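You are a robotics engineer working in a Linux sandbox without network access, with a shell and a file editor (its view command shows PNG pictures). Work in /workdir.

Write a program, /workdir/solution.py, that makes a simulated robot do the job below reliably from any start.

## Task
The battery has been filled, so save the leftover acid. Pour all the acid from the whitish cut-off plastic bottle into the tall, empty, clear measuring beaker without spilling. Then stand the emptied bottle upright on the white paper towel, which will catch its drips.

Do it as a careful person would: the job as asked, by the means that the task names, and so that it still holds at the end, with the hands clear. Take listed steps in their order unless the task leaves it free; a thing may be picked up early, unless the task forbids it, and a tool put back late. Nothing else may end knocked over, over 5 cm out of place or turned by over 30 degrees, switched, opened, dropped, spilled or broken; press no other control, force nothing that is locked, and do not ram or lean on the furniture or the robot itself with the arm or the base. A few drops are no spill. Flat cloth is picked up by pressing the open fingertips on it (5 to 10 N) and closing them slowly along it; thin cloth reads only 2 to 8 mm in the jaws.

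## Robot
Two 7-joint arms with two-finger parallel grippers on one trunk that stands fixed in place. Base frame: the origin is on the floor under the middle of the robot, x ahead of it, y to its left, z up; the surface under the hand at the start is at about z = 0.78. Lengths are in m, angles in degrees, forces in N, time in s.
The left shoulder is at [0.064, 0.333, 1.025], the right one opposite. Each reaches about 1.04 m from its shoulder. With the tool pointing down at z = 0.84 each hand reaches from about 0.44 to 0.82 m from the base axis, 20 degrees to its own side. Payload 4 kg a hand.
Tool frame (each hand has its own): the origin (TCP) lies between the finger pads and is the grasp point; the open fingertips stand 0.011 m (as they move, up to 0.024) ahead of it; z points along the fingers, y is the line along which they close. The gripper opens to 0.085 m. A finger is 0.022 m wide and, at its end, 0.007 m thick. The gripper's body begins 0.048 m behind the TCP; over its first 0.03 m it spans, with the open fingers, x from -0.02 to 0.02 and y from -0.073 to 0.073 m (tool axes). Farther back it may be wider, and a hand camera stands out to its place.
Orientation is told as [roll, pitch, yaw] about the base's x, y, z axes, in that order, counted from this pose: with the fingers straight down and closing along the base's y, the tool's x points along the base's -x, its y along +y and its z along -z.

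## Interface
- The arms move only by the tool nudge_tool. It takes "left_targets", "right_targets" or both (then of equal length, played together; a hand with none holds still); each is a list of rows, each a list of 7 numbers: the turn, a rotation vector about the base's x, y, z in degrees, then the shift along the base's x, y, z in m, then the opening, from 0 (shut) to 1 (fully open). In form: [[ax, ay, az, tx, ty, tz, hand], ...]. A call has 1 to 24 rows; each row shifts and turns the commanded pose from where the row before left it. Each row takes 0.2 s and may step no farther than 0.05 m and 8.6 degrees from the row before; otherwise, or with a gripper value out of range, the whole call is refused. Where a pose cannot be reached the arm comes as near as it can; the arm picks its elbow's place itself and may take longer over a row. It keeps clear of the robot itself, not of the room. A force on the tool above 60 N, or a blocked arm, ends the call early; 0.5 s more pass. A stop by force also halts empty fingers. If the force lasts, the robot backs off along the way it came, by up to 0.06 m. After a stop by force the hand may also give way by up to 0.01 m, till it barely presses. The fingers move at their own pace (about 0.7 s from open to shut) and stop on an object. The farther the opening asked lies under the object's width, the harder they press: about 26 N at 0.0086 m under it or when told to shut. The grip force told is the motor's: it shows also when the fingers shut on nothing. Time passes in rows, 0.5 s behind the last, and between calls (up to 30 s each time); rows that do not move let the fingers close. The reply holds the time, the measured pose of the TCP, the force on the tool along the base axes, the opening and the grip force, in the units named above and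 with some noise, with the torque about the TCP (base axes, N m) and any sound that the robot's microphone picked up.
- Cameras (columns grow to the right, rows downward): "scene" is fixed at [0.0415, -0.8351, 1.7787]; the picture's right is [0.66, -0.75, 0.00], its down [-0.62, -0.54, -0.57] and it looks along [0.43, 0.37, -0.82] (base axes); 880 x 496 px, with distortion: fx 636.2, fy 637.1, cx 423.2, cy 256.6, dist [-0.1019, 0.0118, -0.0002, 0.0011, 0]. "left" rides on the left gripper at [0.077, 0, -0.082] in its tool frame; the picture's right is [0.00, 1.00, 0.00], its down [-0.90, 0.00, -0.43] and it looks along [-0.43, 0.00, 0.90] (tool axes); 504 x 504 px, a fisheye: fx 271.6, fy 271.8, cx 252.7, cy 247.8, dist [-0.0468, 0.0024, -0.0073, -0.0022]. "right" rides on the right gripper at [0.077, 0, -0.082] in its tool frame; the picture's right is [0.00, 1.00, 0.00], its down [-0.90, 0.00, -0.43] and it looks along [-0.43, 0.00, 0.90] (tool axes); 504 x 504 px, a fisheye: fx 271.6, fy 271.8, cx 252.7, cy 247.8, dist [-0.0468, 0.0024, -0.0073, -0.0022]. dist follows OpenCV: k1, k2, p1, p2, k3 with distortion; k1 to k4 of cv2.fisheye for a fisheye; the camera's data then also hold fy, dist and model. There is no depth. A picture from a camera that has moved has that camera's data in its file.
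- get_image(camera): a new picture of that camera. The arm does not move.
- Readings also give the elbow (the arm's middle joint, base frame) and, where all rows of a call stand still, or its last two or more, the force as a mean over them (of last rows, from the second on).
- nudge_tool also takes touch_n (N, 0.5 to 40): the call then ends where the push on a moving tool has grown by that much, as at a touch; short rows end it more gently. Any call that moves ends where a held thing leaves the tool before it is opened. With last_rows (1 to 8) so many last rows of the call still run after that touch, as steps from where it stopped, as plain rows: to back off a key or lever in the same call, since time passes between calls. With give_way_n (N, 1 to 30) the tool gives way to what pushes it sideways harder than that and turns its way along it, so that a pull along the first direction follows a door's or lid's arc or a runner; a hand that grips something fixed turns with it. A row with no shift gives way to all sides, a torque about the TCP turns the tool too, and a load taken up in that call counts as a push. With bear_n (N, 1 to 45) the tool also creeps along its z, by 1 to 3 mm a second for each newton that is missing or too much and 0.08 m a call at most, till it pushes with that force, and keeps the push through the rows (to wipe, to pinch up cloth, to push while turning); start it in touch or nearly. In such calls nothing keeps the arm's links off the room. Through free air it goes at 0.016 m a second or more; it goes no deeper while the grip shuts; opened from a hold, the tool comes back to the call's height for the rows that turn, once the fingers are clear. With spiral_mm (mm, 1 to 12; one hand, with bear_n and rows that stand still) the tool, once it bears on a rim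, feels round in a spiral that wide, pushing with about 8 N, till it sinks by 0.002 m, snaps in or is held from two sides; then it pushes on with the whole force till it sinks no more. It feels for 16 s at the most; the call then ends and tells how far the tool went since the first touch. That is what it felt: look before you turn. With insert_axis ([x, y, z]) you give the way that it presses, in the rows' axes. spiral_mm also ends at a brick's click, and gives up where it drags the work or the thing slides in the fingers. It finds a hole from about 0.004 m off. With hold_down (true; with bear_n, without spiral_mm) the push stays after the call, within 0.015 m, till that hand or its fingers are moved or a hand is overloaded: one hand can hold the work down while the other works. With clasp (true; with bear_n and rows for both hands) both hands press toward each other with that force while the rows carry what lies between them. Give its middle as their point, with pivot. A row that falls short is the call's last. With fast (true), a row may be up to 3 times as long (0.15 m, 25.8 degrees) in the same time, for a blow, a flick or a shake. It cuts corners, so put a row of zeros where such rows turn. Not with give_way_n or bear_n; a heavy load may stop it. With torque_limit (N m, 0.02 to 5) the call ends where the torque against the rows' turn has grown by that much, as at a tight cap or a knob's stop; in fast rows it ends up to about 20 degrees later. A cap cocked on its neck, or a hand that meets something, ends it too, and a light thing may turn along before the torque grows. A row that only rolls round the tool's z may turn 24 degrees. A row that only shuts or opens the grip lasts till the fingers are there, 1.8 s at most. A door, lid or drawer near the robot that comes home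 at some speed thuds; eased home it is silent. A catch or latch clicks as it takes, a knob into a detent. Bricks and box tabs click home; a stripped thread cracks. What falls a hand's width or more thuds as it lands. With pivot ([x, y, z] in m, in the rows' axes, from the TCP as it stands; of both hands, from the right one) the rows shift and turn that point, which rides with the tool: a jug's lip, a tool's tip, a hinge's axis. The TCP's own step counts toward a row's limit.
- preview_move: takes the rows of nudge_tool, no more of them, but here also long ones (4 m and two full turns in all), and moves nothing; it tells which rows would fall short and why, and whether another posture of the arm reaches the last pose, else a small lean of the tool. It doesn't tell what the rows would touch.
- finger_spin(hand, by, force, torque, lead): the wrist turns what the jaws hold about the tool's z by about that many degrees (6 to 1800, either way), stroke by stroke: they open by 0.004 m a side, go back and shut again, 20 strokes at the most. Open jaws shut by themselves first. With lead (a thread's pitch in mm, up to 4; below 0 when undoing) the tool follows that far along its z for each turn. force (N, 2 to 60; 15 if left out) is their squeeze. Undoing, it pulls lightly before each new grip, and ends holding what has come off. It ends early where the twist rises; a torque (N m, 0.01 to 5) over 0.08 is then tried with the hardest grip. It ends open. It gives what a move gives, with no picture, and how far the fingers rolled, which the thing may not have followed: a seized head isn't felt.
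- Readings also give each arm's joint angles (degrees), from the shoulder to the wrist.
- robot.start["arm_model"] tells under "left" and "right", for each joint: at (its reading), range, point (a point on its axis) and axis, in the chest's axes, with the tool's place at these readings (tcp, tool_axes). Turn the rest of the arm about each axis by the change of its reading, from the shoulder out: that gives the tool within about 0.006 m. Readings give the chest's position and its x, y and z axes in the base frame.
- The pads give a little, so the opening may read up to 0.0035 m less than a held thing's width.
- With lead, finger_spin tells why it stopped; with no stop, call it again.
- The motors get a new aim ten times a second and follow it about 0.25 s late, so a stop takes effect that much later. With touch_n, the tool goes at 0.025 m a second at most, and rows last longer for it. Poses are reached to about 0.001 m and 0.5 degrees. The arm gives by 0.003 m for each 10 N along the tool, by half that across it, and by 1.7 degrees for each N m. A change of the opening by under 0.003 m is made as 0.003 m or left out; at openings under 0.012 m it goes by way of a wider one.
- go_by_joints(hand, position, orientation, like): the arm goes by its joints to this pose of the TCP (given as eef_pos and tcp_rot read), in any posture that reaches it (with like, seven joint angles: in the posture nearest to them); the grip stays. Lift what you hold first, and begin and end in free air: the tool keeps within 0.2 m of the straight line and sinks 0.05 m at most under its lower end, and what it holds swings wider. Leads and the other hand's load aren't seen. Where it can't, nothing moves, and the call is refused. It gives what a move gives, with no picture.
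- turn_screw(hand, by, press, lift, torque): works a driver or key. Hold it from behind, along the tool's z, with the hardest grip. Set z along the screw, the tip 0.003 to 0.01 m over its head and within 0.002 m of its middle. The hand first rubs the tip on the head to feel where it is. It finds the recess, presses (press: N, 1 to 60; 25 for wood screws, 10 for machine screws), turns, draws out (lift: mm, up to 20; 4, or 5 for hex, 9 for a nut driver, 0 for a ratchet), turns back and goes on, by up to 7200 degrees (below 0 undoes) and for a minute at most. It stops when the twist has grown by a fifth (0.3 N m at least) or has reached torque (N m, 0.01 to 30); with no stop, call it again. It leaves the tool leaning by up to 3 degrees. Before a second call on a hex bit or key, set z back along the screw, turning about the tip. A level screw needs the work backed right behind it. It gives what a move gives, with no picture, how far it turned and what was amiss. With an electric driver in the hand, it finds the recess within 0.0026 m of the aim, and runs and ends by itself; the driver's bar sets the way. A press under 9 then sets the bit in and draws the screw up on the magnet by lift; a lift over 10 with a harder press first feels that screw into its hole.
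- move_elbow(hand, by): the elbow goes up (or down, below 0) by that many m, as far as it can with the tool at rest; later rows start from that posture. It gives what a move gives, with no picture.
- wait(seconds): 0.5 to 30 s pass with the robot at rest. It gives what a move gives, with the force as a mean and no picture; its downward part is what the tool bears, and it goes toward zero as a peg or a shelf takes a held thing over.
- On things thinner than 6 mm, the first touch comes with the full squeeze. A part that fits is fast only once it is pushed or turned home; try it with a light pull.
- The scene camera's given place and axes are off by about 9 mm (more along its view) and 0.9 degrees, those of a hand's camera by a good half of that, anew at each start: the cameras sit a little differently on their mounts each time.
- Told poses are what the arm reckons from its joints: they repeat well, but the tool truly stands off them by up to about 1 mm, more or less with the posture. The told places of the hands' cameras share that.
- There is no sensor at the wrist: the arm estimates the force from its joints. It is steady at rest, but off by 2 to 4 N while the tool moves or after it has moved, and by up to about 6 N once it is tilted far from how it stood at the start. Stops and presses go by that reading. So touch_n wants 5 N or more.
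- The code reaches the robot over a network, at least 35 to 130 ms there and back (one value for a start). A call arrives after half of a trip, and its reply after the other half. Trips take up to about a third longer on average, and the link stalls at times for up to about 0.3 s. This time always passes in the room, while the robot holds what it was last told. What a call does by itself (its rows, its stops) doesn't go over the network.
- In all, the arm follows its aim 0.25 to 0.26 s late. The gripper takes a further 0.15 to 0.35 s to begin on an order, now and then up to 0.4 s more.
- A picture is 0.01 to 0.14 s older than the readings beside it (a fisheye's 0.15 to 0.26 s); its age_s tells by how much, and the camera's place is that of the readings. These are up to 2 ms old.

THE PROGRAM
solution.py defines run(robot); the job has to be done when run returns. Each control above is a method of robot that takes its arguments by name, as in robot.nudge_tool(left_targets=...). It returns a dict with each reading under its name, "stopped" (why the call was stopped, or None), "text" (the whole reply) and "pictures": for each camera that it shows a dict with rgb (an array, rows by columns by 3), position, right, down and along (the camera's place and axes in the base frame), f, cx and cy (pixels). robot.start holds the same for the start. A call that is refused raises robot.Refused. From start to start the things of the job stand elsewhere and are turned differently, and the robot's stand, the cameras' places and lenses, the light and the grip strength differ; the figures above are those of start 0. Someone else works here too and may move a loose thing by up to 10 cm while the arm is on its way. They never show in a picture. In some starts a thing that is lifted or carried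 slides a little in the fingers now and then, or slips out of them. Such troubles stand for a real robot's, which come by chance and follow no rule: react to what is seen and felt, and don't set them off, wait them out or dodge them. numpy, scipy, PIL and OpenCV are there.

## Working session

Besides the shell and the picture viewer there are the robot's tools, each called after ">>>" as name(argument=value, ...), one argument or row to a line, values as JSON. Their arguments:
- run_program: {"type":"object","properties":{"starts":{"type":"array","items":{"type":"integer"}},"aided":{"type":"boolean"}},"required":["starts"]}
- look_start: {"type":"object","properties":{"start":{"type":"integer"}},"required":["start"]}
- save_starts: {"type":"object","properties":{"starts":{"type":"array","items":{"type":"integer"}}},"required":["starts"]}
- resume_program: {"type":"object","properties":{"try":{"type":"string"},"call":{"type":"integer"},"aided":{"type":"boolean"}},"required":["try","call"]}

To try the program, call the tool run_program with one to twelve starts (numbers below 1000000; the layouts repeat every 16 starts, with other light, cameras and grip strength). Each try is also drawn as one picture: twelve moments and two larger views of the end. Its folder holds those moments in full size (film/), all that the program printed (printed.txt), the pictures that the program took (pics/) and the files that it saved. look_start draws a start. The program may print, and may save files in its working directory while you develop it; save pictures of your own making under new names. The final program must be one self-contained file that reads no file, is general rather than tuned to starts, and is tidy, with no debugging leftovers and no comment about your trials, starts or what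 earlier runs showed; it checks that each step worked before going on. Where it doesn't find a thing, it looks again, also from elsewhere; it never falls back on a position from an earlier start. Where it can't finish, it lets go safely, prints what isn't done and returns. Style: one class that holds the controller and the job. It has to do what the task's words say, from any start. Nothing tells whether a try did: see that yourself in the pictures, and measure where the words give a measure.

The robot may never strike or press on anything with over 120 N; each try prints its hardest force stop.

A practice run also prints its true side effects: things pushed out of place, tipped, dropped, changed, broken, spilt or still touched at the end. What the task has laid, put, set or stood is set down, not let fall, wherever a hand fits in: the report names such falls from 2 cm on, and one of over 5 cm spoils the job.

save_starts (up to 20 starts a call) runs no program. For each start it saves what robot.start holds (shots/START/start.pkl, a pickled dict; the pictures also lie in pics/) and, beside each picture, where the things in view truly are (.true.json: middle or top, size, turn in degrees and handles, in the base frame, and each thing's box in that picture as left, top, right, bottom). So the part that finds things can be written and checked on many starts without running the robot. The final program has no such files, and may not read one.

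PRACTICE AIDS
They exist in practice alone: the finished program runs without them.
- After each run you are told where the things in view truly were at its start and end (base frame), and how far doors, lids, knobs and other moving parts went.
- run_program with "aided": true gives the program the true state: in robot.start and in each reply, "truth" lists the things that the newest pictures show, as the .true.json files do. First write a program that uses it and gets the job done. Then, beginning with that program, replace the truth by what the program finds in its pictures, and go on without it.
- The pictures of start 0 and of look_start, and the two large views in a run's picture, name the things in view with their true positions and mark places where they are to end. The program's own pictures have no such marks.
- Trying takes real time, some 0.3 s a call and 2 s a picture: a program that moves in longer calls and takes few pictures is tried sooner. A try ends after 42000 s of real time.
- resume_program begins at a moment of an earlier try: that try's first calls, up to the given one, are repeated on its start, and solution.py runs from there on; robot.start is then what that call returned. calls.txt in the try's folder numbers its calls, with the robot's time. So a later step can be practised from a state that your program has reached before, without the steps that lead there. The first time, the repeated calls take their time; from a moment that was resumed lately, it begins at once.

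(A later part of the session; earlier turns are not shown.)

```bash
cd /workdir/dev; cat main.py
```

```text
"""Pour the leftover acid into the tall beaker, then stand the emptied bottle on the paper towel.

The right arm does the job and its hand camera does all the looking. A pose is a pair (position, rotation
matrix) in the base frame. A thing's own frame stands in the middle of its foot with z up; the bottle's x
runs along its long side, toward the end that it is poured over. Angles are in degrees.
"""
import itertools
from types import SimpleNamespace

import cv2
import numpy as np
from scipy.optimize import least_squares
from scipy.spatial.transform import Rotation

UP = np.array([0.0, 0.0, 1.0])
FINGERS_DOWN = np.diag([-1.0, 1.0, -1.0])
FULLY_OPEN = 0.085
WRIST = 0.31

# Outlines are (half length, half width, squareness). "still" is the edge score that confirms a thing
# where it is expected, "found" the score that it needs anywhere else.
THINGS = {
    "bottle": SimpleNamespace(top=(0.0487, 0.0357, 3), foot=(0.0475, 0.035, 3), height=0.124, turn_step=6,
                              still=0.44, found=0.55),
    "towel": SimpleNamespace(top=(0.062, 0.065, 30), foot=None, height=0.002, turn_step=4,
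                             still=0.45, found=0.55),
    "beaker": SimpleNamespace(top=(0.0435, 0.0435, 2), foot=(0.0405, 0.0405, 2), height=0.12, turn_step=180,
                              still=0.24, found=0.33),
}
LIP = np.array([0.049, 0.0, 0.125])
BEAKER_RADIUS = 0.044
HELD_WIDTH = (0.063, 0.073)
# The full bottle is held firmly. The empty one is so light that a firm grip could squeeze it up and out.
FIRM_GRIP, GENTLE_GRIP = 0.058, 0.066
CARRY_HEIGHT = 0.015
FIRST_TILT, LAST_TILT = 34, 108

# Places of the tool over the bench (x, y, height, heading, dip); the first three are always used.
VIEWPOINTS = [(0.40, -0.36, 0.34, -135, 90), (0.42, -0.55, 0.32, -80, 80), (0.38, -0.30, 0.28, -95, 52),
              (0.42, -0.66, 0.28, -90, 65), (0.52, -0.42, 0.28, -90, 65), (0.40, -0.15, 0.28, -80, 65)]
HOME_POSTURE = [0, 8, 0, 85, 0, 87, -135]

# Balls (x, y, z, radius) in the tool frame that enclose the open fingers, the hand, its camera and the wrist.
HAND_BALLS = np.array([[0, y, z, r] for side in (-1, 1)
                       for y, z, r in ((0.046 * side, 0, 0.013), (0.052 * side, -0.03, 0.015),
                                       (0.05 * side, -0.065, 0.027))]
                      + [[0.077, 0, -0.09, 0.03]] + [[0, 0, -z, 0.055] for z in (0.11, 0.17, 0.24, WRIST)])
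# The right half of what the hand covers in its own camera's picture, in focal lengths from the middle.
HAND_IN_PICTURE = np.array([(0, 0.7), (0.27, 0.7), (0.41, 0.5), (0.33, 0.32), (0.33, 0.15), (0.46, 0.15),
                            (0.62, 0.38), (1, 0.45), (1, 1), (0, 1)])

# Edges of an open finger's pad in the tool frame: the light strip along its top, then its face's bottom and tip.
PAD_EDGES = np.array([[(0.0103, 0.0447, -0.0262), (0.0103, 0.0447, 0.009)],
                      [(0.0103, 0.0497, -0.0262), (0.0103, 0.0497, 0.009)],
                      [(0.0103, 0.0447, -0.0262), (0.0103, 0.0497, -0.0262)],
                      [(0.0103, 0.0447, 0.009), (0.0103, 0.0497, 0.009)],
                      [(-0.0117, 0.0426, -0.0262), (-0.0117, 0.0426, 0.009)],
                      [(-0.0097, 0.0426, 0.009), (0.0083, 0.0426, 0.009)]])


class Trouble(Exception):
    """A step has not worked."""


def turn(vector):
    return Rotation.from_rotvec(vector).as_matrix()


def turn_between(first, second):
    return Rotation.from_matrix(second @ first.T).as_rotvec()


def leaning(heading, tilt=0):
    """Axes of a thing that faces the heading and is tipped forward by the tilt."""
    return Rotation.from_euler("yz", [tilt, heading], degrees=True).as_matrix()


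def level(heading):
    return leaning(heading)[:, 0]


def aimed(heading, dip):
    """Axes of the tool pointing along the heading and down by the dip, jaws level and camera on top."""
    return leaning(heading, dip) @ np.array([[0.0, 0, 1], [0, -1, 0], [1, 0, 0]])


def heading_of(axes):
    """Heading of a thing's long side, told toward the robot's right."""
    return np.degrees(np.arctan2(axes[1, 0], axes[0, 0])) % 180 - 180


def compose(outer, inner):
    return outer[0] + outer[1] @ inner[0], outer[1] @ inner[1]


def invert(pose):
    return -pose[1].T @ pose[0], pose[1].T


def between(first, second, share):
    return first[0] + share * (second[0] - first[0]), turn(share * turn_between(first[1], second[1])) @ first[1]


def apart(first, second):
    """Distance and angle between two poses."""
    return np.linalg.norm(second[0] - first[0]), np.degrees(np.linalg.norm(turn_between(first[1], second[1])))


def outline(shape, count, height=0.0):
    half_length, half_width, squareness = shape
    angle = (np.arange(count) + 0.5) * 2 * np.pi / count
    cos, sin = np.cos(angle), np.sin(angle)
    radius = (np.abs(cos / half_length) ** squareness + np.abs(sin / half_width) ** squareness) ** (-1 / squareness)
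    return np.column_stack([radius * cos, radius * sin, np.full(count, height)])


def tangents(loop):
    return np.roll(loop, -1, 0) - np.roll(loop, 1, 0)


def line(begin, end, count):
    return begin + np.outer((np.arange(count) + 0.5) / count, end - begin), np.tile(end - begin, (count, 1))


def visible_edges(name, eye):
    """Points on the edges that a thing, or the pair of pads, shows to an eye in its own frame, and their directions."""
    if name == "pads":
        parts = [line(*ends, 2 + int(220 * np.linalg.norm(ends[1] - ends[0])))
                 for side in (-1, 1) for ends in PAD_EDGES * (1, side, 1)]
    else:
        thing = THINGS[name]
        top = outline(thing.top, 64, thing.height)
        parts = [(top, tangents(top))]
        if thing.foot:
            foot = outline(thing.foot, 64, 0.003)
            facing = (np.cross(tangents(foot), top - foot) * (eye - foot)).sum(1) > 0
            shown = (facing | (name == "beaker")) & (np.arange(64) % 2 == 0)
            parts.append((foot[shown], tangents(foot)[shown]))
            for i in np.flatnonzero(facing != np.roll(facing, 1)):
                low, high = (foot[i] + foot[i - 1]) / 2, (top[i] + top[i - 1]) / 2
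                aside = np.linalg.norm((eye - high)[:2]) / np.linalg.norm(eye - high)
                parts.append(line(low, high, 1 + int(13 * aside)))
    points, directions = (np.vstack(column) for column in zip(*parts))
    return points, directions / np.linalg.norm(directions, axis=1)[:, None]


def project(view, points):
    local = (points - view.origin) @ view.axes
    radius = np.hypot(local[..., 0], local[..., 1]) + 1e-12
    angle = np.minimum(np.arctan2(radius, local[..., 2]), 1.25)
    scale = angle * np.polyval(np.r_[view.dist[::-1], 1], angle ** 2) / radius
    return local[..., :2] * scale[..., None] * view.focal + view.centre


def sample(picture, pixels):
    return cv2.remap(picture, pixels.astype(np.float32), None, cv2.INTER_LINEAR)


def edge_field(gray, seen, blur=1.0):
    """Direction of the edges as a doubled angle: size about 1 on any clear edge, however faint, 0 elsewhere."""
    gray = cv2.GaussianBlur(gray, (0, 0), 0.7)
    gx, gy = cv2.Sobel(gray, -1, 1, 0), cv2.Sobel(gray, -1, 0, 1)
    tensor = cv2.GaussianBlur(np.dstack([gx * gx + gy * gy, gy * gy - gx * gx, -2 * gx * gy]), (0, 0), blur)
    energy = tensor[..., 0]
    grain = 2 * np.percentile(energy[seen > 0.5], 25) + 0.006 if seen.max() > 0.5 else 1.0
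    weight = seen / (0.65 * energy + 0.35 * cv2.dilate(energy, np.ones((5, 5))) + grain)
    return (tensor[..., 1:] * weight[..., None]).astype(np.float32)


def edge_support(view, points, directions):
    """For each row of points: the summed agreement with the picture's edges, and how many are in sight."""
    pixels = project(view, points)
    step = project(view, points + 0.002 * directions) - pixels
    angle = 2 * np.arctan2(step[..., 1], step[..., 0])
    field = sample(view.edges, pixels)
    return (field[..., 0] * np.cos(angle) + field[..., 1] * np.sin(angle)).sum(1), sample(view.seen, pixels).sum(1)


def altered(view, **changes):
    return SimpleNamespace(**{**vars(view), **changes})


def close_up(view, blur=4.0):
    """The view with coarser edges and nothing left out, for what is right before the lens."""
    return altered(view, seen=view.lens, edges=edge_field(view.gray, view.lens, blur))


def fit(name, views, pose, span, steps=9):
    """Best pose of a thing within the span (shifts, then turns, in its own frame), and its edge score."""
    span, middle = np.array(span, float), THINGS[name].height / 2 * UP if name in THINGS else np.zeros(3)
    for _ in range(4):
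        grid = np.stack(np.meshgrid(*[np.linspace(-s, s, steps if s else 1) for s in span]), -1).reshape(-1, 6)
        rotations = pose[1] @ turn(np.radians(grid[:, 3:]))
        positions = pose[0] + (grid[:, :3] + middle) @ pose[1].T - rotations @ middle
        support, in_sight, count = 0, 0, 0
        for view in views:
            points, directions = visible_edges(name, pose[1].T @ (view.origin - pose[0]))
            turned = rotations.transpose(0, 2, 1)
            agreed, seen = edge_support(view, positions[:, None] + points @ turned, directions @ turned)
            support, in_sight, count = support + agreed, in_sight + seen, count + len(points)
        scores = support / np.maximum(in_sight, 0.6 * count)
        best = scores.argmax()
        pose, span, steps = (positions[best], rotations[best]), span * 2.6 / (steps - 1), 7
    return pose, scores[best]


def features(view):
    """Rays (camera frame) and descriptors of the corners in a picture."""
    gray = np.clip(view.gray * 15.8, 0, 255).astype(np.uint8)
    sift = cv2.SIFT_create(contrastThreshold=0.02, enable_precise_upscale=True)
    corners, descriptors = sift.detectAndCompute(gray, view.seen.astype(np.uint8))
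    matrix = np.array([[view.focal[0], 0, view.centre[0]], [0, view.focal[1], view.centre[1]], [0, 0, 1]])
    flat = cv2.fisheye.undistortPoints(np.array([[c.pt] for c in corners]), matrix, view.dist).reshape(-1, 2)
    rays = np.column_stack([flat, np.ones(len(flat))])
    return rays / np.linalg.norm(rays, axis=1)[:, None], np.sqrt(descriptors / descriptors.sum(1, keepdims=True))


def ray_miss(first, second, first_rays, second_rays):
    """By how many pixels pairs of rays from two views miss each other."""
    baseline = second.origin - first.origin
    a, b = first_rays @ first.axes.T, second_rays @ second.axes.T
    across_a, across_b = np.cross(baseline, a), np.cross(baseline, b)
    return (across_a * b).sum(1) / np.sqrt((across_a ** 2 + across_b ** 2).sum(1)) * first.focal[0]


def shared_corners(views):
    """For each two views, the rays of the corners that both show."""
    pairs = []
    for (a, (a_rays, a_marks)), (b, (b_rays, b_marks)) in itertools.combinations([(v, features(v)) for v in views], 2):
        if np.linalg.norm(a.origin - b.origin) < 0.04:
            continue
        distance = np.sqrt(np.maximum(2 - 2 * a_marks @ b_marks.T, 0))
        partner, nearest = distance.argmin(1), np.sort(distance, axis=1)
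        mutual = distance.argmin(0)[partner] == np.arange(len(partner))
        rides_along = np.linalg.norm(a_rays - b_rays[partner], axis=1) < 0.015
        plausible = np.abs(ray_miss(a, b, a_rays, b_rays[partner])) < 10
        good = mutual & (nearest[:, 0] < 0.82 * nearest[:, 1]) & plausible & ~rides_along
        pairs.append((a, b, a_rays[good], b_rays[partner[good]]))
    return pairs


class AcidSaver:
    def __init__(self, robot):
        self.robot = robot
        self.state = robot.start
        self.opening = {"left": 1.0, "right": 1.0}
        self.mount = np.zeros(3), np.eye(3)  # the hand camera's true pose in its told frame
        self.bench = 0.78
        self.clear_strip = None  # the x between which the bench is taken to be there and clear
        self.where = {}  # the things' poses as last seen standing
        self.held = self.taken = None  # the bottle's pose in the tool frame, now and when it was grasped
        self.way_back = []  # the bottle's poses that lead away from the beaker
        self.emptied = False

        model = robot.start["arm_model"]["right"]
        chest, chest_axes = np.array(robot.start["chest position"]), np.array(robot.start["chest axes"])
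        axes = np.array(model["axis"]) @ chest_axes
        self.arm = SimpleNamespace(
            at=np.radians(model["at"]), limits=np.radians(model["range"]),
            points=np.array(model["point"]) @ chest_axes + chest, axes=axes / np.linalg.norm(axes, axis=1)[:, None],
            tool=(np.array(model["tcp"]) @ chest_axes + chest, (np.array(model["tool_axes"]) @ chest_axes).T))

    # ---- Moving

    def tool(self, hand="right"):
        rotation = Rotation.from_euler("xyz", self.state[hand + "_tcp_rot"], degrees=True).as_matrix()
        return np.array(self.state[hand + "_eef_pos"]), rotation @ FINGERS_DOWN

    def rows(self, poses, hand="right"):
        poses = [self.tool(hand)] + list(poses)
        return [np.r_[np.degrees(turn_between(a[1], b[1])), b[0] - a[0], self.opening[hand]].tolist()
                for a, b in zip(poses, poses[1:])]

    def send(self, poses, hand="right", **options):
        self.state = self.robot.nudge_tool(**{hand + "_targets": self.rows(poses, hand)}, **options)
        if self.held is not None and not self.gripping():
            raise Trouble("the bottle has left the fingers")
        if self.state["stopped"] and "touch_n" not in options:
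            raise Trouble(self.state["stopped"])

    def glide(self, way, speed=0.18, rate=35, hand="right"):
        """Move through the poses with gentle starts and stops, and check that the last one is reached."""
        way = [self.tool(hand)] + list(way)
        times = np.cumsum([0] + [max(*np.divide(apart(a, b), (speed, rate)), 1e-3) for a, b in zip(way, way[1:])])
        cuts = np.linspace(0, times[-1], int(np.ceil(times[-1] / 4)) + 1)
        for begin, end in zip(cuts, cuts[1:]):
            count = int(np.ceil((end - begin) / 0.2)) + 2
            pace = np.minimum(3, np.minimum(np.arange(count) + 1, count - np.arange(count)))
            marks = np.interp(begin + (end - begin) * np.cumsum(pace) / pace.sum(), times, np.arange(len(way)))
            legs = np.minimum(marks.astype(int), len(way) - 2)
            poses = [between(way[leg], way[leg + 1], mark - leg) for leg, mark in zip(legs, marks)]
            self.send(poses + poses[-1:], hand)
        distance, angle = apart(self.tool(hand), way[-1])
        if hand == "right" and (distance > 0.005 or angle > 2):
            raise Trouble("the arm has not reached its aim")

    def lower_to_touch(self, depth):
        """Feel straight down by at most the depth; tell how far the tool went."""
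        position, rotation = self.tool()
        drops = np.linspace(0, depth, min(24, int(depth / 0.002) + 2))[1:]
        self.send([(position - drop * UP, rotation) for drop in drops], touch_n=7)
        return position[2] - self.tool()[0][2]
< truncated lines 304-605 >
...cross[:, None], heights), -1)
        support, _ = edge_support(close_up(view), position + lines @ rotation.T, rotation[:, 2])
        return min(support[across < 0].max(), support[across > 0].max()) > 0.5 * len(heights)

    def bottle_on_towel(self):
        position, rotation = compose(invert(self.where["towel"]), self.where["bottle"])
        foot = position + outline(THINGS["bottle"].foot, 32) @ rotation.T
        return np.all(np.abs(foot[:, :2]) < THINGS["towel"].top[:2])

    # ---- Taking the bottle

    @staticmethod
    def side_way(foot, heading):
        """Three poses to look from, then the grasp across the bottle's narrow width."""
        rotation, grasp = aimed(heading, 15), foot - 0.008 * level(heading) + 0.062 * UP
        return [(foot - 0.06 * level(heading) + 0.2 * UP, aimed(heading, 50)),
                (grasp - 0.11 * rotation[:, 2], rotation), (grasp - 0.065 * level(heading), rotation),
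                (grasp, rotation)]

    @staticmethod
    def top_way(foot, heading):
        """Two poses to look from, then the grasp just under the rim."""
        return [(foot + height * UP, aimed(heading, 90)) for height in (0.2, 0.15, 0.104)]

    def approach(self, way_to, heading):
        """Come up to the bottle, looking at each stop. Tell the grasp pose, or None if something has moved."""
        stop = 0
        while True:
            way = way_to(self.where["bottle"][0], heading)
            if stop == len(way) - 1:
                return way[-1]
            self.glide([way[stop]])
            view = self.look()
            shift = self.spot("bottle", [view])
            if shift is None:
                raise Trouble("the bottle is not where it was")
            twist = (heading_of(self.where["bottle"][1]) - heading + 90) % 180 - 90
            if stop == 0:
                self.spot("beaker", [view])
            if shift > 0.008 or abs(twist) > 8 or self.clearance(way[stop:]) < 0.003:
                self.glide(way[stop::-1])
                return None
            heading += twist / 2
            stop += 1

    def grasp(self):
        """Close the fingers in steps and check that they hold the bottle."""
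        for width, rows in ((0.074, 1), (0.07, 1), (GENTLE_GRIP if self.emptied else FIRM_GRIP, 3)):
            self.set_jaws(width, rows)
        if not self.gripping():
            raise Trouble("the fingers have not closed on the bottle")
        position, rotation = self.tool()
        foot, across, heading = self.where["bottle"][0], rotation[:, 1], self.jaw_heading()
        foot = foot - across * (across @ (foot - position))
        self.held = self.taken = compose(invert(self.tool()), (foot, leaning(heading)))
        self.look_in_hand()
        return foot, heading

    def set_down(self, foot, heading):
        """Lower the bottle until it stands, then open the fingers."""
        for _ in range(3):
            height = compose(self.tool(), self.held)[0][2] - foot[2]
            self.lower_to_touch(max(height, 0) + 0.008)
            if compose(self.tool(), self.held)[0][2] < foot[2] + 0.008:
                self.where["bottle"] = foot, leaning(heading)
                self.held = None
                self.set_jaws(FULLY_OPEN)
                return
        raise Trouble("something keeps the bottle from coming down")

    def turn_bottle(self):
        """Take the bottle from above and stand it so that it can be taken from the side."""
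        foot, heading = self.where["bottle"][0], heading_of(self.where["bottle"][1])
        to_towel = self.where["towel"][0] - foot
        plans = []
        for shift, first, last in itertools.product((0, 0.04, 0.08), (heading, heading - 180, heading + 180),
                                                    range(-115, -55, 10)):
            if abs(first + 90) > 110 or (shift and np.linalg.norm(to_towel) - shift < 0.13):
                continue
            offset = shift * to_towel / np.linalg.norm(to_towel)
            way = self.top_way(foot, first) + self.top_way(foot + offset, last)[::-1]
            way += self.side_way(foot + offset, last)
            plans.append(((first, last, offset), 100 * shift + 0.1 * abs(last + 85), way, []))
        choice = self.choose(plans)
        if choice is None:
            raise Trouble("no way to take the bottle")
        first, last, offset = choice
        grasp = self.approach(self.top_way, first)
        if grasp is None:
            return
        self.glide([(grasp[0] + 0.036 * UP, grasp[1])])
        if self.lower_to_touch(0.036) < 0.03:
            raise Trouble("a finger has met the bottle's rim")
        foot, first = self.grasp()
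        self.carry([(foot + 0.008 * UP, leaning(first))], 0.03)
        turned = foot + offset + 0.008 * UP, leaning(last)
        self.carry([turned], 0.05, 25)
        self.keep_in(turned)
        self.set_down(foot + offset, last)
        self.glide([(foot + offset + 0.2 * UP, self.tool()[1])], 0.08)
        if self.spot("bottle", [self.look()]) is None:
            raise Trouble("the bottle is not standing where it was put")

    def pick_up(self):
        for _ in range(7):
            foot, heading = self.where["bottle"][0], heading_of(self.where["bottle"][1])
            way = self.side_way(foot, heading)
            if not (-120 < heading < -45 and self.overhang(way) < 0.03 and self.choose([(True, 0, way, [])])):
                self.turn_bottle()
                continue
            grasp = self.approach(self.side_way, heading)
            if grasp is not None:
                self.glide([grasp], 0.05)
                foot, heading = self.grasp()
                self.carry([(foot + CARRY_HEIGHT * UP, leaning(heading))], 0.04)
                self.look_in_hand()
                return
        raise Trouble("the bottle could not be taken")

    # ---- Pouring

    def at_beaker(self, heading, tilt, short=0.0, above=None):
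        """The tilted bottle with its lip short of the beaker's middle and above its rim.

        Left to itself, the lip is as low as lets the bottle's wall pass over the rim.
        """
        if above is None:
            above = max(0, BEAKER_RADIUS / np.tan(np.radians(tilt))) + 0.01 / np.sin(np.radians(tilt))
        rotation = leaning(heading, tilt)
        lip = self.where["beaker"][0] - short * level(heading) + (THINGS["beaker"].height + above) * UP
        return lip - rotation @ LIP, rotation

    def far_aim(self, heading):
        return self.at_beaker(heading, 26, 0.125, 0.055)

    def near_aim(self, heading):
        return self.at_beaker(heading, FIRST_TILT, 0.065, 0.02)

    def before_beaker(self, heading):
        return self.where["beaker"][0] - 0.17 * level(heading) + CARRY_HEIGHT * UP, leaning(heading)

    def go_to_beaker(self):
        """Carry the bottle to where the camera sees the beaker past it; tell the heading to pour along."""
        foot, rotation = compose(self.tool(), self.held)
        back, over = (foot - 0.08 * level(heading_of(rotation)), rotation), (foot + 0.14 * UP, rotation)
        plans = []
        for heading, (detour, cost) in itertools.product(range(-130, -55, 8), (([], 0), ([back], 5), ([over], 15))):
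            way = detour + [self.far_aim(heading)]
            pour = [self.before_beaker(heading), self.near_aim(heading)]
            pour += [self.at_beaker(heading, tilt) for tilt in (FIRST_TILT, 70, LAST_TILT + 2)]
            plans.append(((heading, way), cost + 0.05 * abs(heading - heading_of(rotation)),
                          [self.holding_at(pose) for pose in way], [self.holding_at(pose) for pose in pour]))
        choice = self.choose(plans)
        if choice is None:
            raise Trouble("no way to bring the bottle to the beaker")
        self.carry(choice[1])
        return choice[0]

    def aim(self):
        """Bring the lip to the beaker in stages, checking at each that the beaker is there."""
        for _ in range(5):
            heading = self.go_to_beaker()
            far = self.far_aim(heading)
            shift = self.spot("beaker", [self.past_bottle(self.look_in_hand())])
            if shift is not None and shift < 0.008:
                self.way_back = [far]
                self.carry([self.near_aim(heading)], 0.05, 10)
                shift = self.spot("beaker", [self.past_bottle(self.look_in_hand())])
                if shift is not None and shift < 0.008:
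                    return heading
                self.leave_beaker()
            if shift is None:
                self.carry([self.at_beaker(heading, 26, 0.2, 0.03)])
                if self.spot("beaker", [self.past_bottle(self.look_in_hand())]) is None:
                    raise Trouble("the beaker is not where it was")
        raise Trouble("the beaker does not stay in its place")

    def leave_beaker(self):
        way, self.way_back = self.way_back[::-1], []
        if way:
            self.carry(way, 0.08, 18)

    def pour(self):
        heading = self.aim()
        self.way_back = [self.before_beaker(heading), self.near_aim(heading), self.at_beaker(heading, FIRST_TILT)]
        self.carry(self.way_back[-1:], 0.05, 10)
        stages = np.linspace(FIRST_TILT, LAST_TILT, 7)
        for begin, end in zip(stages, stages[1:]):
            self.keep_in(self.way_back[-1])
            self.send([self.holding_at(self.at_beaker(heading, tilt)) for tilt in np.linspace(begin, end, 14)])
            self.way_back.append(self.at_beaker(heading, end))
            if apart(compose(self.tool(), self.held), self.way_back[-1])[0] > 0.008:
                raise Trouble("the arm can't follow the pour")
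        for _ in range(4):
            self.state = self.robot.wait(seconds=3)
            held = self.held
            if not self.stream_shows(self.keep_in(self.way_back[-1])) and self.held is held:
                break
        else:
            raise Trouble("the acid has not all run out")
        self.emptied = True
        self.leave_beaker()
        self.ease_grip()

    # ---- Standing the bottle on the towel

    def at_towel(self, heading, short=0.0, height=CARRY_HEIGHT):
        return self.where["towel"][0] - short * level(heading) + height * UP, leaning(heading)

    def creep(self, goal):
        """Carry the bottle to the pose, in short and checked stages where it would drag the towel if it slid down."""
        begin = compose(self.tool(), self.held)
        length, done = apart(begin, goal)[0] + 1e-6, 0
        while done < length:
            to_towel = (self.where["towel"][0] - compose(self.tool(), self.held)[0])[:2]
            done += max(np.linalg.norm(to_towel) - 0.13, 0) + 0.03
            stage = between(begin, goal, min(done / length, 1))
            self.carry([stage], 0.1, 22)
            view = self.keep_in(stage)
        return view

    def plan_to_towel(self):
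        """The heading in which to stand the bottle, and the detour, if any, that takes it over the beaker."""
        foot, rotation = compose(self.tool(), self.held)
        plans = []
        for heading, rise in itertools.product(range(-110, -15, 10), (0, 0.15)):
            detour = [(foot + rise * UP, rotation), self.at_towel(heading, 0, rise)] if rise else []
            way = detour + [self.at_towel(heading), self.at_towel(heading, 0.08)]
            plans.append(((heading, detour), 50 * rise, [self.holding_at(pose) for pose in way], []))
        choice = self.choose(plans)
        if choice is None:
            raise Trouble("no way to bring the bottle to the towel")
        return choice

    def stand_on_towel(self):
        for _ in range(3):
            heading, detour = self.plan_to_towel()
            if detour:
                self.carry(detour, 0.1, 22)
            shift = self.spot("towel", [self.creep(self.at_towel(heading))])
            if shift is None:
                shift = self.spot("towel", [self.creep(self.at_towel(heading, 0.08))])
            if shift is None or shift < 0.015:
                break
        if apart(compose(self.tool(), self.held), self.at_towel(heading))[0] > 0.005:
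            self.creep(self.at_towel(heading))
        self.set_down(self.where["towel"][0], heading)

        position, rotation = self.tool()
        self.glide([(position - 0.08 * level(heading), rotation)], 0.06)
        self.glide([(self.where["bottle"][0] - 0.09 * level(heading) + 0.21 * UP, aimed(heading, 55))])
        views = [self.look()]
        if self.spot("bottle", views) is None or self.spot("towel", views) is None:
            raise Trouble("the bottle is not seen standing on the towel")

    # ---- The job

    def let_go(self):
        """Stand the bottle down if it is still held, and take the open hand clear."""
        if self.held is not None and self.gripping():
            self.leave_beaker()
            position, heading = compose(self.tool(), self.held)[0], self.jaw_heading()
            foot = np.r_[position[:2], self.bench]
            way = [(foot + np.clip(position[2] - self.bench, 0, CARRY_HEIGHT) * UP, leaning(heading))]
            if self.clearance([self.holding_at(way[0])]) < 0.003 and position[2] > self.bench + CARRY_HEIGHT:
                foot = self.where["bottle"][0]
                way = [(np.r_[spot[:2], self.bench + height], leaning(heading))
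                       for spot, height in ((position, 0.15), (foot, 0.15), (foot, CARRY_HEIGHT))]
            self.carry(way)
            self.set_down(foot, heading)
        self.held, self.way_back = None, []
        self.set_jaws(FULLY_OPEN)
        position, rotation = self.tool()
        if position[2] < self.bench + 0.22:
            position = position - 0.07 * rotation[:, 2]
            self.glide([(position, rotation)], 0.06)
            self.glide([(np.r_[position[:2], max(position[2], self.bench + 0.24)], rotation)])

    def attempt(self):
        self.survey()
        while not (self.emptied and self.bottle_on_towel()):
            was_emptied = self.emptied
            self.pick_up()
            if not self.emptied:
                self.pour()
            self.stand_on_towel()
            if was_emptied and not self.bottle_on_towel():
                raise Trouble("the bottle stands off the towel")

    def run(self):
        steps = [self.park_left_arm]
        for _ in range(6):
            try:
                for step in steps:
                    step()
                self.attempt()
                print("Done: the acid is in the beaker and the bottle stands on the towel.")
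                return
            except (Trouble, self.robot.Refused) as trouble:
                print("Starting over:", trouble)
                steps = [self.let_go]
        try:
            self.let_go()
        except (Trouble, self.robot.Refused) as trouble:
            print("The hand could not be cleared:", trouble)
        print("Not done:", "the bottle is not standing on the towel." if self.emptied else
              "the acid is not poured and the bottle is not on the towel.")


def run(robot):
    AcidSaver(robot).run()
```

```bash
cd /workdir/dev; cat t16.py; cat off.py; cat t2.py; cat chk.py; cat mk.sh; cat tail.py; ls /workdir /workdir/tries 2>/dev/null | head -80
```

```text
from t2 import *
from logm import sheet
it=[]
for r,tw in (('023_start39',(0.33,-0.08)),('023_start41',(0.43,-0.13))):
    L=loadlog(r); j=job(); j.mount=L[7]['mount']; j.bench=L[7]['bench']
    V=[j.view_of(e['pic']) for e in L[1:7]]; tp=np.r_[tw,j.bench],leaning(0)
    for ch in (V[:3],V[:1],V[5:]):
        p,s=fit('towel',ch,tp,(0.008,0.008,0,0,0,8))
        pl=j.likely_places('towel',ch,(0.42,-0.42),(0.28,0.5))
        print(r,len(ch),'true fit %.2f white %.2f'%(s,j.whiteness(ch,p)),np.round(p[0]-tp[0],3),[ '%.0f'%(1e3*np.linalg.norm(q[0]-tp[0])) for q in pl])
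    it+=[(r+e['tag'],e['pic']['rgb']) for e in L[0:4]]
sheet(it,'/workdir/pics/m1.png',4,0.72,0.8)
import pickle,sys,time,numpy as np
import main as M
from main import *
np.set_printoptions(precision=4,suppress=True,linewidth=170)
NAME={'bottle':'cut-off plastic bottle','beaker':'tall measuring beaker','towel':'white paper towel'}
def job(i=0):
    return AcidSaver(SimpleNamespace(start=pickle.load(open(f'/workdir/shots/{i%16}/start.pkl','rb'))))
def tpose(e,n):
    t=e['truth'][NAME[n]]; return np.r_[t['centre'][:2],0.78],leaning((t.get('yaw') or 0)%180-180)
def margins(j,n,views,tp,anywhere=False):
    places=j.likely_places(n,views,(0.42,-0.42),(0.28,0.5)) if anywhere else [tp]+j.likely_places(n,views,tp[0][:2],(0.11,0.11))
    F=[fit(n,views,p,(0.008,0.008,0,0,0,8*(n!='beaker'))) for p in places]
    if n=='towel': F=[(p,s*j.looks_white(views,p)) for p,s in F]
    d=[np.linalg.norm(p[0]-tp[0]) for p,s in F]
    near=max([(s,x) for (p,s),x in zip(F,d) if x<0.012]+[(0,0)]); far=max([(s,x) for (p,s),x in zip(F,d) if x>=0.012]+[(0,0)])
    found=any(x<0.012 for x in d[(0 if anywhere else 1):])
    return '%s %.2f e%2.0f%s/%.2f@%3.0f'%(n[:3],near[0],near[1]*1e3,' ' if found else '!',far[0],far[1]*1e3)
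if __name__=='__main__':
  for run in ['005_start7','005_start13']:
    L=[e for e in pickle.load(open(f'/workdir/runs/{run}/log.pkl','rb')) if e['cam']=='right']; j=job()
    V=[j.view_of(e['pic']) for e in L[:4]]; t=time.time(); j.calibrate(V); print(j.mount[0],j.bench,time.time()-t)
    j.where={n:tpose(L[3],n) for n in NAME}
    print([margins(j,n,V[1:],tpose(L[3],n),True) for n in NAME],time.time()-t)
    for e in L:
        j.state=e['state']; v=j.view_of(e['pic']); j.where={n:tpose(e,n) for n in NAME}; t=time.time()
        if e['tag'] in('grasped','topgrasp'): j.held=compose(invert(j.tool()),tpose(e,'bottle')); j.sight_error=None
        if e['tag'] in('top2','back'): j.held=None
        if j.held is None: print('%8s'%e['tag'],' | '.join(margins(j,n,[v],tpose(e,n)) for n in NAME),round(time.time()-t,1))
        else:
            j.look=lambda:v; h=j.held; j.look_in_hand()
            print('%8s'%e['tag'],'slid' if j.held is not h else '','stream',j.stream_shows(v),margins(j,'beaker',[j.past_bottle(v)],tpose(e,'beaker')),margins(j,'towel',[v],tpose(e,'towel')))
from off import *
def loadlog(run): return [e for e in pickle.load(open(f'/workdir/runs/{run}/log.pkl','rb')) if e['cam']=='right']
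def free(e): return e['state']['right_grip_width']>0.08
def errs(j,L):
    out=[]
    for e in L:
        if not free(e): continue
        v=j.view_of(e['pic'])
        for n in NAME:
            tp=tpose(e,n); tp=(np.r_[tp[0][:2],j.bench],tp[1])
            p,s=fit(n,[v],tp,(0.01,0.01,0,0,0,4*(n!='beaker')))
            if s>{'bottle':.55,'towel':.7,'beaker':.42}[n]: out.append((p[0]-tp[0])[:2])
    out=np.array(out)*1e3; return 'n%d mean %s rms %.1f max %.1f'%(len(out),np.round(out.mean(0),1),np.sqrt((out**2).sum(1).mean()),np.linalg.norm(out,axis=1).max())
if __name__=='__main__':
  for run in ['005_start7','005_start13','007_start0','007_start9']:
    L=loadlog(run); F=[e for e in L if free(e)]
    for name,S in (('first4',F[:4]),('first7',F[:7]),('all',F)):
        j=job(); j.calibrate([j.view_of(e['pic']) for e in S])
        print(run,name,np.round(j.mount[0]*1e3,1),np.round(np.degrees(turn_between(np.eye(3),j.mount[1])),2),round(j.bench,4),errs(j,L[:12]))
import pickle,sys,glob,numpy as np
from logm import sheet
it=[]
for d in sorted(glob.glob(f'/workdir/runs/{sys.argv[1]}_*')):
    L=pickle.load(open(d+'/log.pkl','rb'))
    k=max((e for e in L if e['held'] is not None),key=lambda e:(-round(e['state']['right_tcp_rot'][1]/8),e['state']['time_s']))
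    it+=[(d[-7:]+' '+k['tag'],k['pic']['rgb'][20:360,82:422]),(d[-7:]+' end',L[-1]['pic']['rgb'][60:400,82:422])]
sheet(it,'/workdir/pics/m1.png',6,0.72,0.7)
cd /workdir; if [ "$1" = final ]; then cp dev/main.py solution.py; else cat dev/main.py dev/tail.py > solution.py; fi; python3 -c "import ast;ast.parse(open('/workdir/solution.py').read())"


# ---- development logging (not part of the final program)
import pickle as _pk, inspect as _in, sys as _sys
_LOG=[]; _TH={}; _NAME={'bottle':'cut-off plastic bottle','beaker':'tall measuring beaker','towel':'white paper towel'}
_fits=[]; _fit0=fit
def fit(name,views,pose,span,steps=9):
    r=_fit0(name,views,pose,span,steps); _fits.append(r); return r
class Dev(AcidSaver):
    def note(s,r):
        for t in r.get('truth') or []:
            if t['name'] not in _NAME.values(): continue
            o=_TH.get(t['name'])
            if o and np.linalg.norm(np.subtract(o['centre'],t['centre']))>0.008 and not ('bottle' in t['name'] and s.held is not None): print('  MOVED',s.state['time_s'],t['name'][:9],o['centre'],t['centre'],o.get('yaw'),t.get('yaw'))
            _TH[t['name']]=t
    def look(s):
        r=s.robot.get_image(camera='right'); s.note(r); p=r['pictures']['right']
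        fr=[f.function for f in _in.stack()[1:6] if f.function not in('look_in_hand','attempt','run','_run')]
        _LOG.append(dict(tag='%s%d'%(fr[0][:8],len(_LOG)),cam='right',pic={**p,'rgb':np.asarray(p['rgb'],np.uint8)},truth=dict(_TH),mount=s.mount,bench=s.bench,where=dict(s.where),held=s.held,state={k:v for k,v in s.state.items() if k not in('pictures','truth')}))
        return s.view_of(p)
    def spot(s,name,views,anywhere=False):
        _fits.clear(); r=super().spot(name,views,anywhere); w=s.where.get(name); t=_TH.get(_NAME[name])
        ref=w[0] if w is not None else np.zeros(3)
        near=max([sc for p,sc in _fits if np.linalg.norm(p[0]-ref)<0.012]+[0]); far=max([sc for p,sc in _fits if np.linalg.norm(p[0]-ref)>=0.012]+[0])
        e='' if t is None or w is None else ' e%.0f'%(1e3*np.linalg.norm(w[0][:2]-t['centre'][:2]))
        if r is None and anywhere: s.lost=getattr(s,'lost',0)+1
        if r is not None and r<0.005 and (t is None or np.linalg.norm(w[0][:2]-t['centre'][:2])<0.005) and near>THINGS[name].found+0.05 or getattr(s,'lost',0)>6: return r
        print('[%d %s %.2f/%.2f %s%s]'%(len(_LOG)-1,name[:3],near,far,'LOST' if r is None else 'd%.0f'%(r*1e3) if r<9 else '',e),end=' ')
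        return r
    def look_in_hand(s):
        h=s.held; _fits.clear()
        try: return super().look_in_hand()
        finally:
            if s.held is not h: d=compose(invert(h),s.held); print('<%d SLID %.2f %s %.1f>'%(len(_LOG)-1,max(f[1] for f in _fits),np.round((d[0]+(d[1]-np.eye(3))@LIP/2)[[0,2]]*1e3,1),np.degrees(turn_between(np.eye(3),d[1]))[1]),end=' ')
            elif _fits[0][1]<0.5 or _fits[1][1]>_fits[0][1]+0.02: print('<%d %.2f/%.2f>'%(len(_LOG)-1,_fits[0][1],_fits[1][1]),end=' ')
    def choose(s,plans):
        c=super().choose(plans); print('plan',c if not isinstance(c,tuple) else [round(float(x)) if np.isscalar(x) else len(x) if isinstance(x,list) else round(float(np.linalg.norm(x)),2) for x in c],end=' '); return c
    def calibrate(s,views):
        super().calibrate(views); print('cal',np.round(s.mount[0]*1e3,1),round(s.bench,4),end=' ')
    def stream_shows(s,v):
        r=super().stream_shows(v); print('stream',r,end=' '); return r
    def set_jaws(s,w,rows=1):
        super().set_jaws(w,rows)
        if w<0.068: print('grip %.1f/%.1fN'%(s.state['right_grip_width']*1e3,s.state['right_finger_force']),end=' ')
    def set_down(s,foot,heading):
        super().set_down(foot,heading); print('down z%.4f'%s.tool()[0][2],end=' ')
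def run(robot):
    j=Dev(robot); j.note(robot.start)
    _LOG.append(dict(tag='start',cam='right',pic=robot.start['pictures']['right'],truth=dict(_TH),mount=j.mount,bench=j.bench,where={},held=None,state={k:v for k,v in j.state.items() if k not in('pictures','truth')}))
    try:
        j.run(); print('t',j.state['time_s'])
        if j.emptied and j.held is None:
            K=j.where['beaker'][0]; j.glide([(j.where['towel'][0]+0.3*UP,aimed(-90,65)),(K+[0.0,0.02,0.3],aimed(-95,65))]); j.look()
    finally: _pk.dump(_LOG,open('log.pkl','wb'))
/workdir:
crops.py
dev
pics
runs
shots
show_truth.py
solution.py
start0
```

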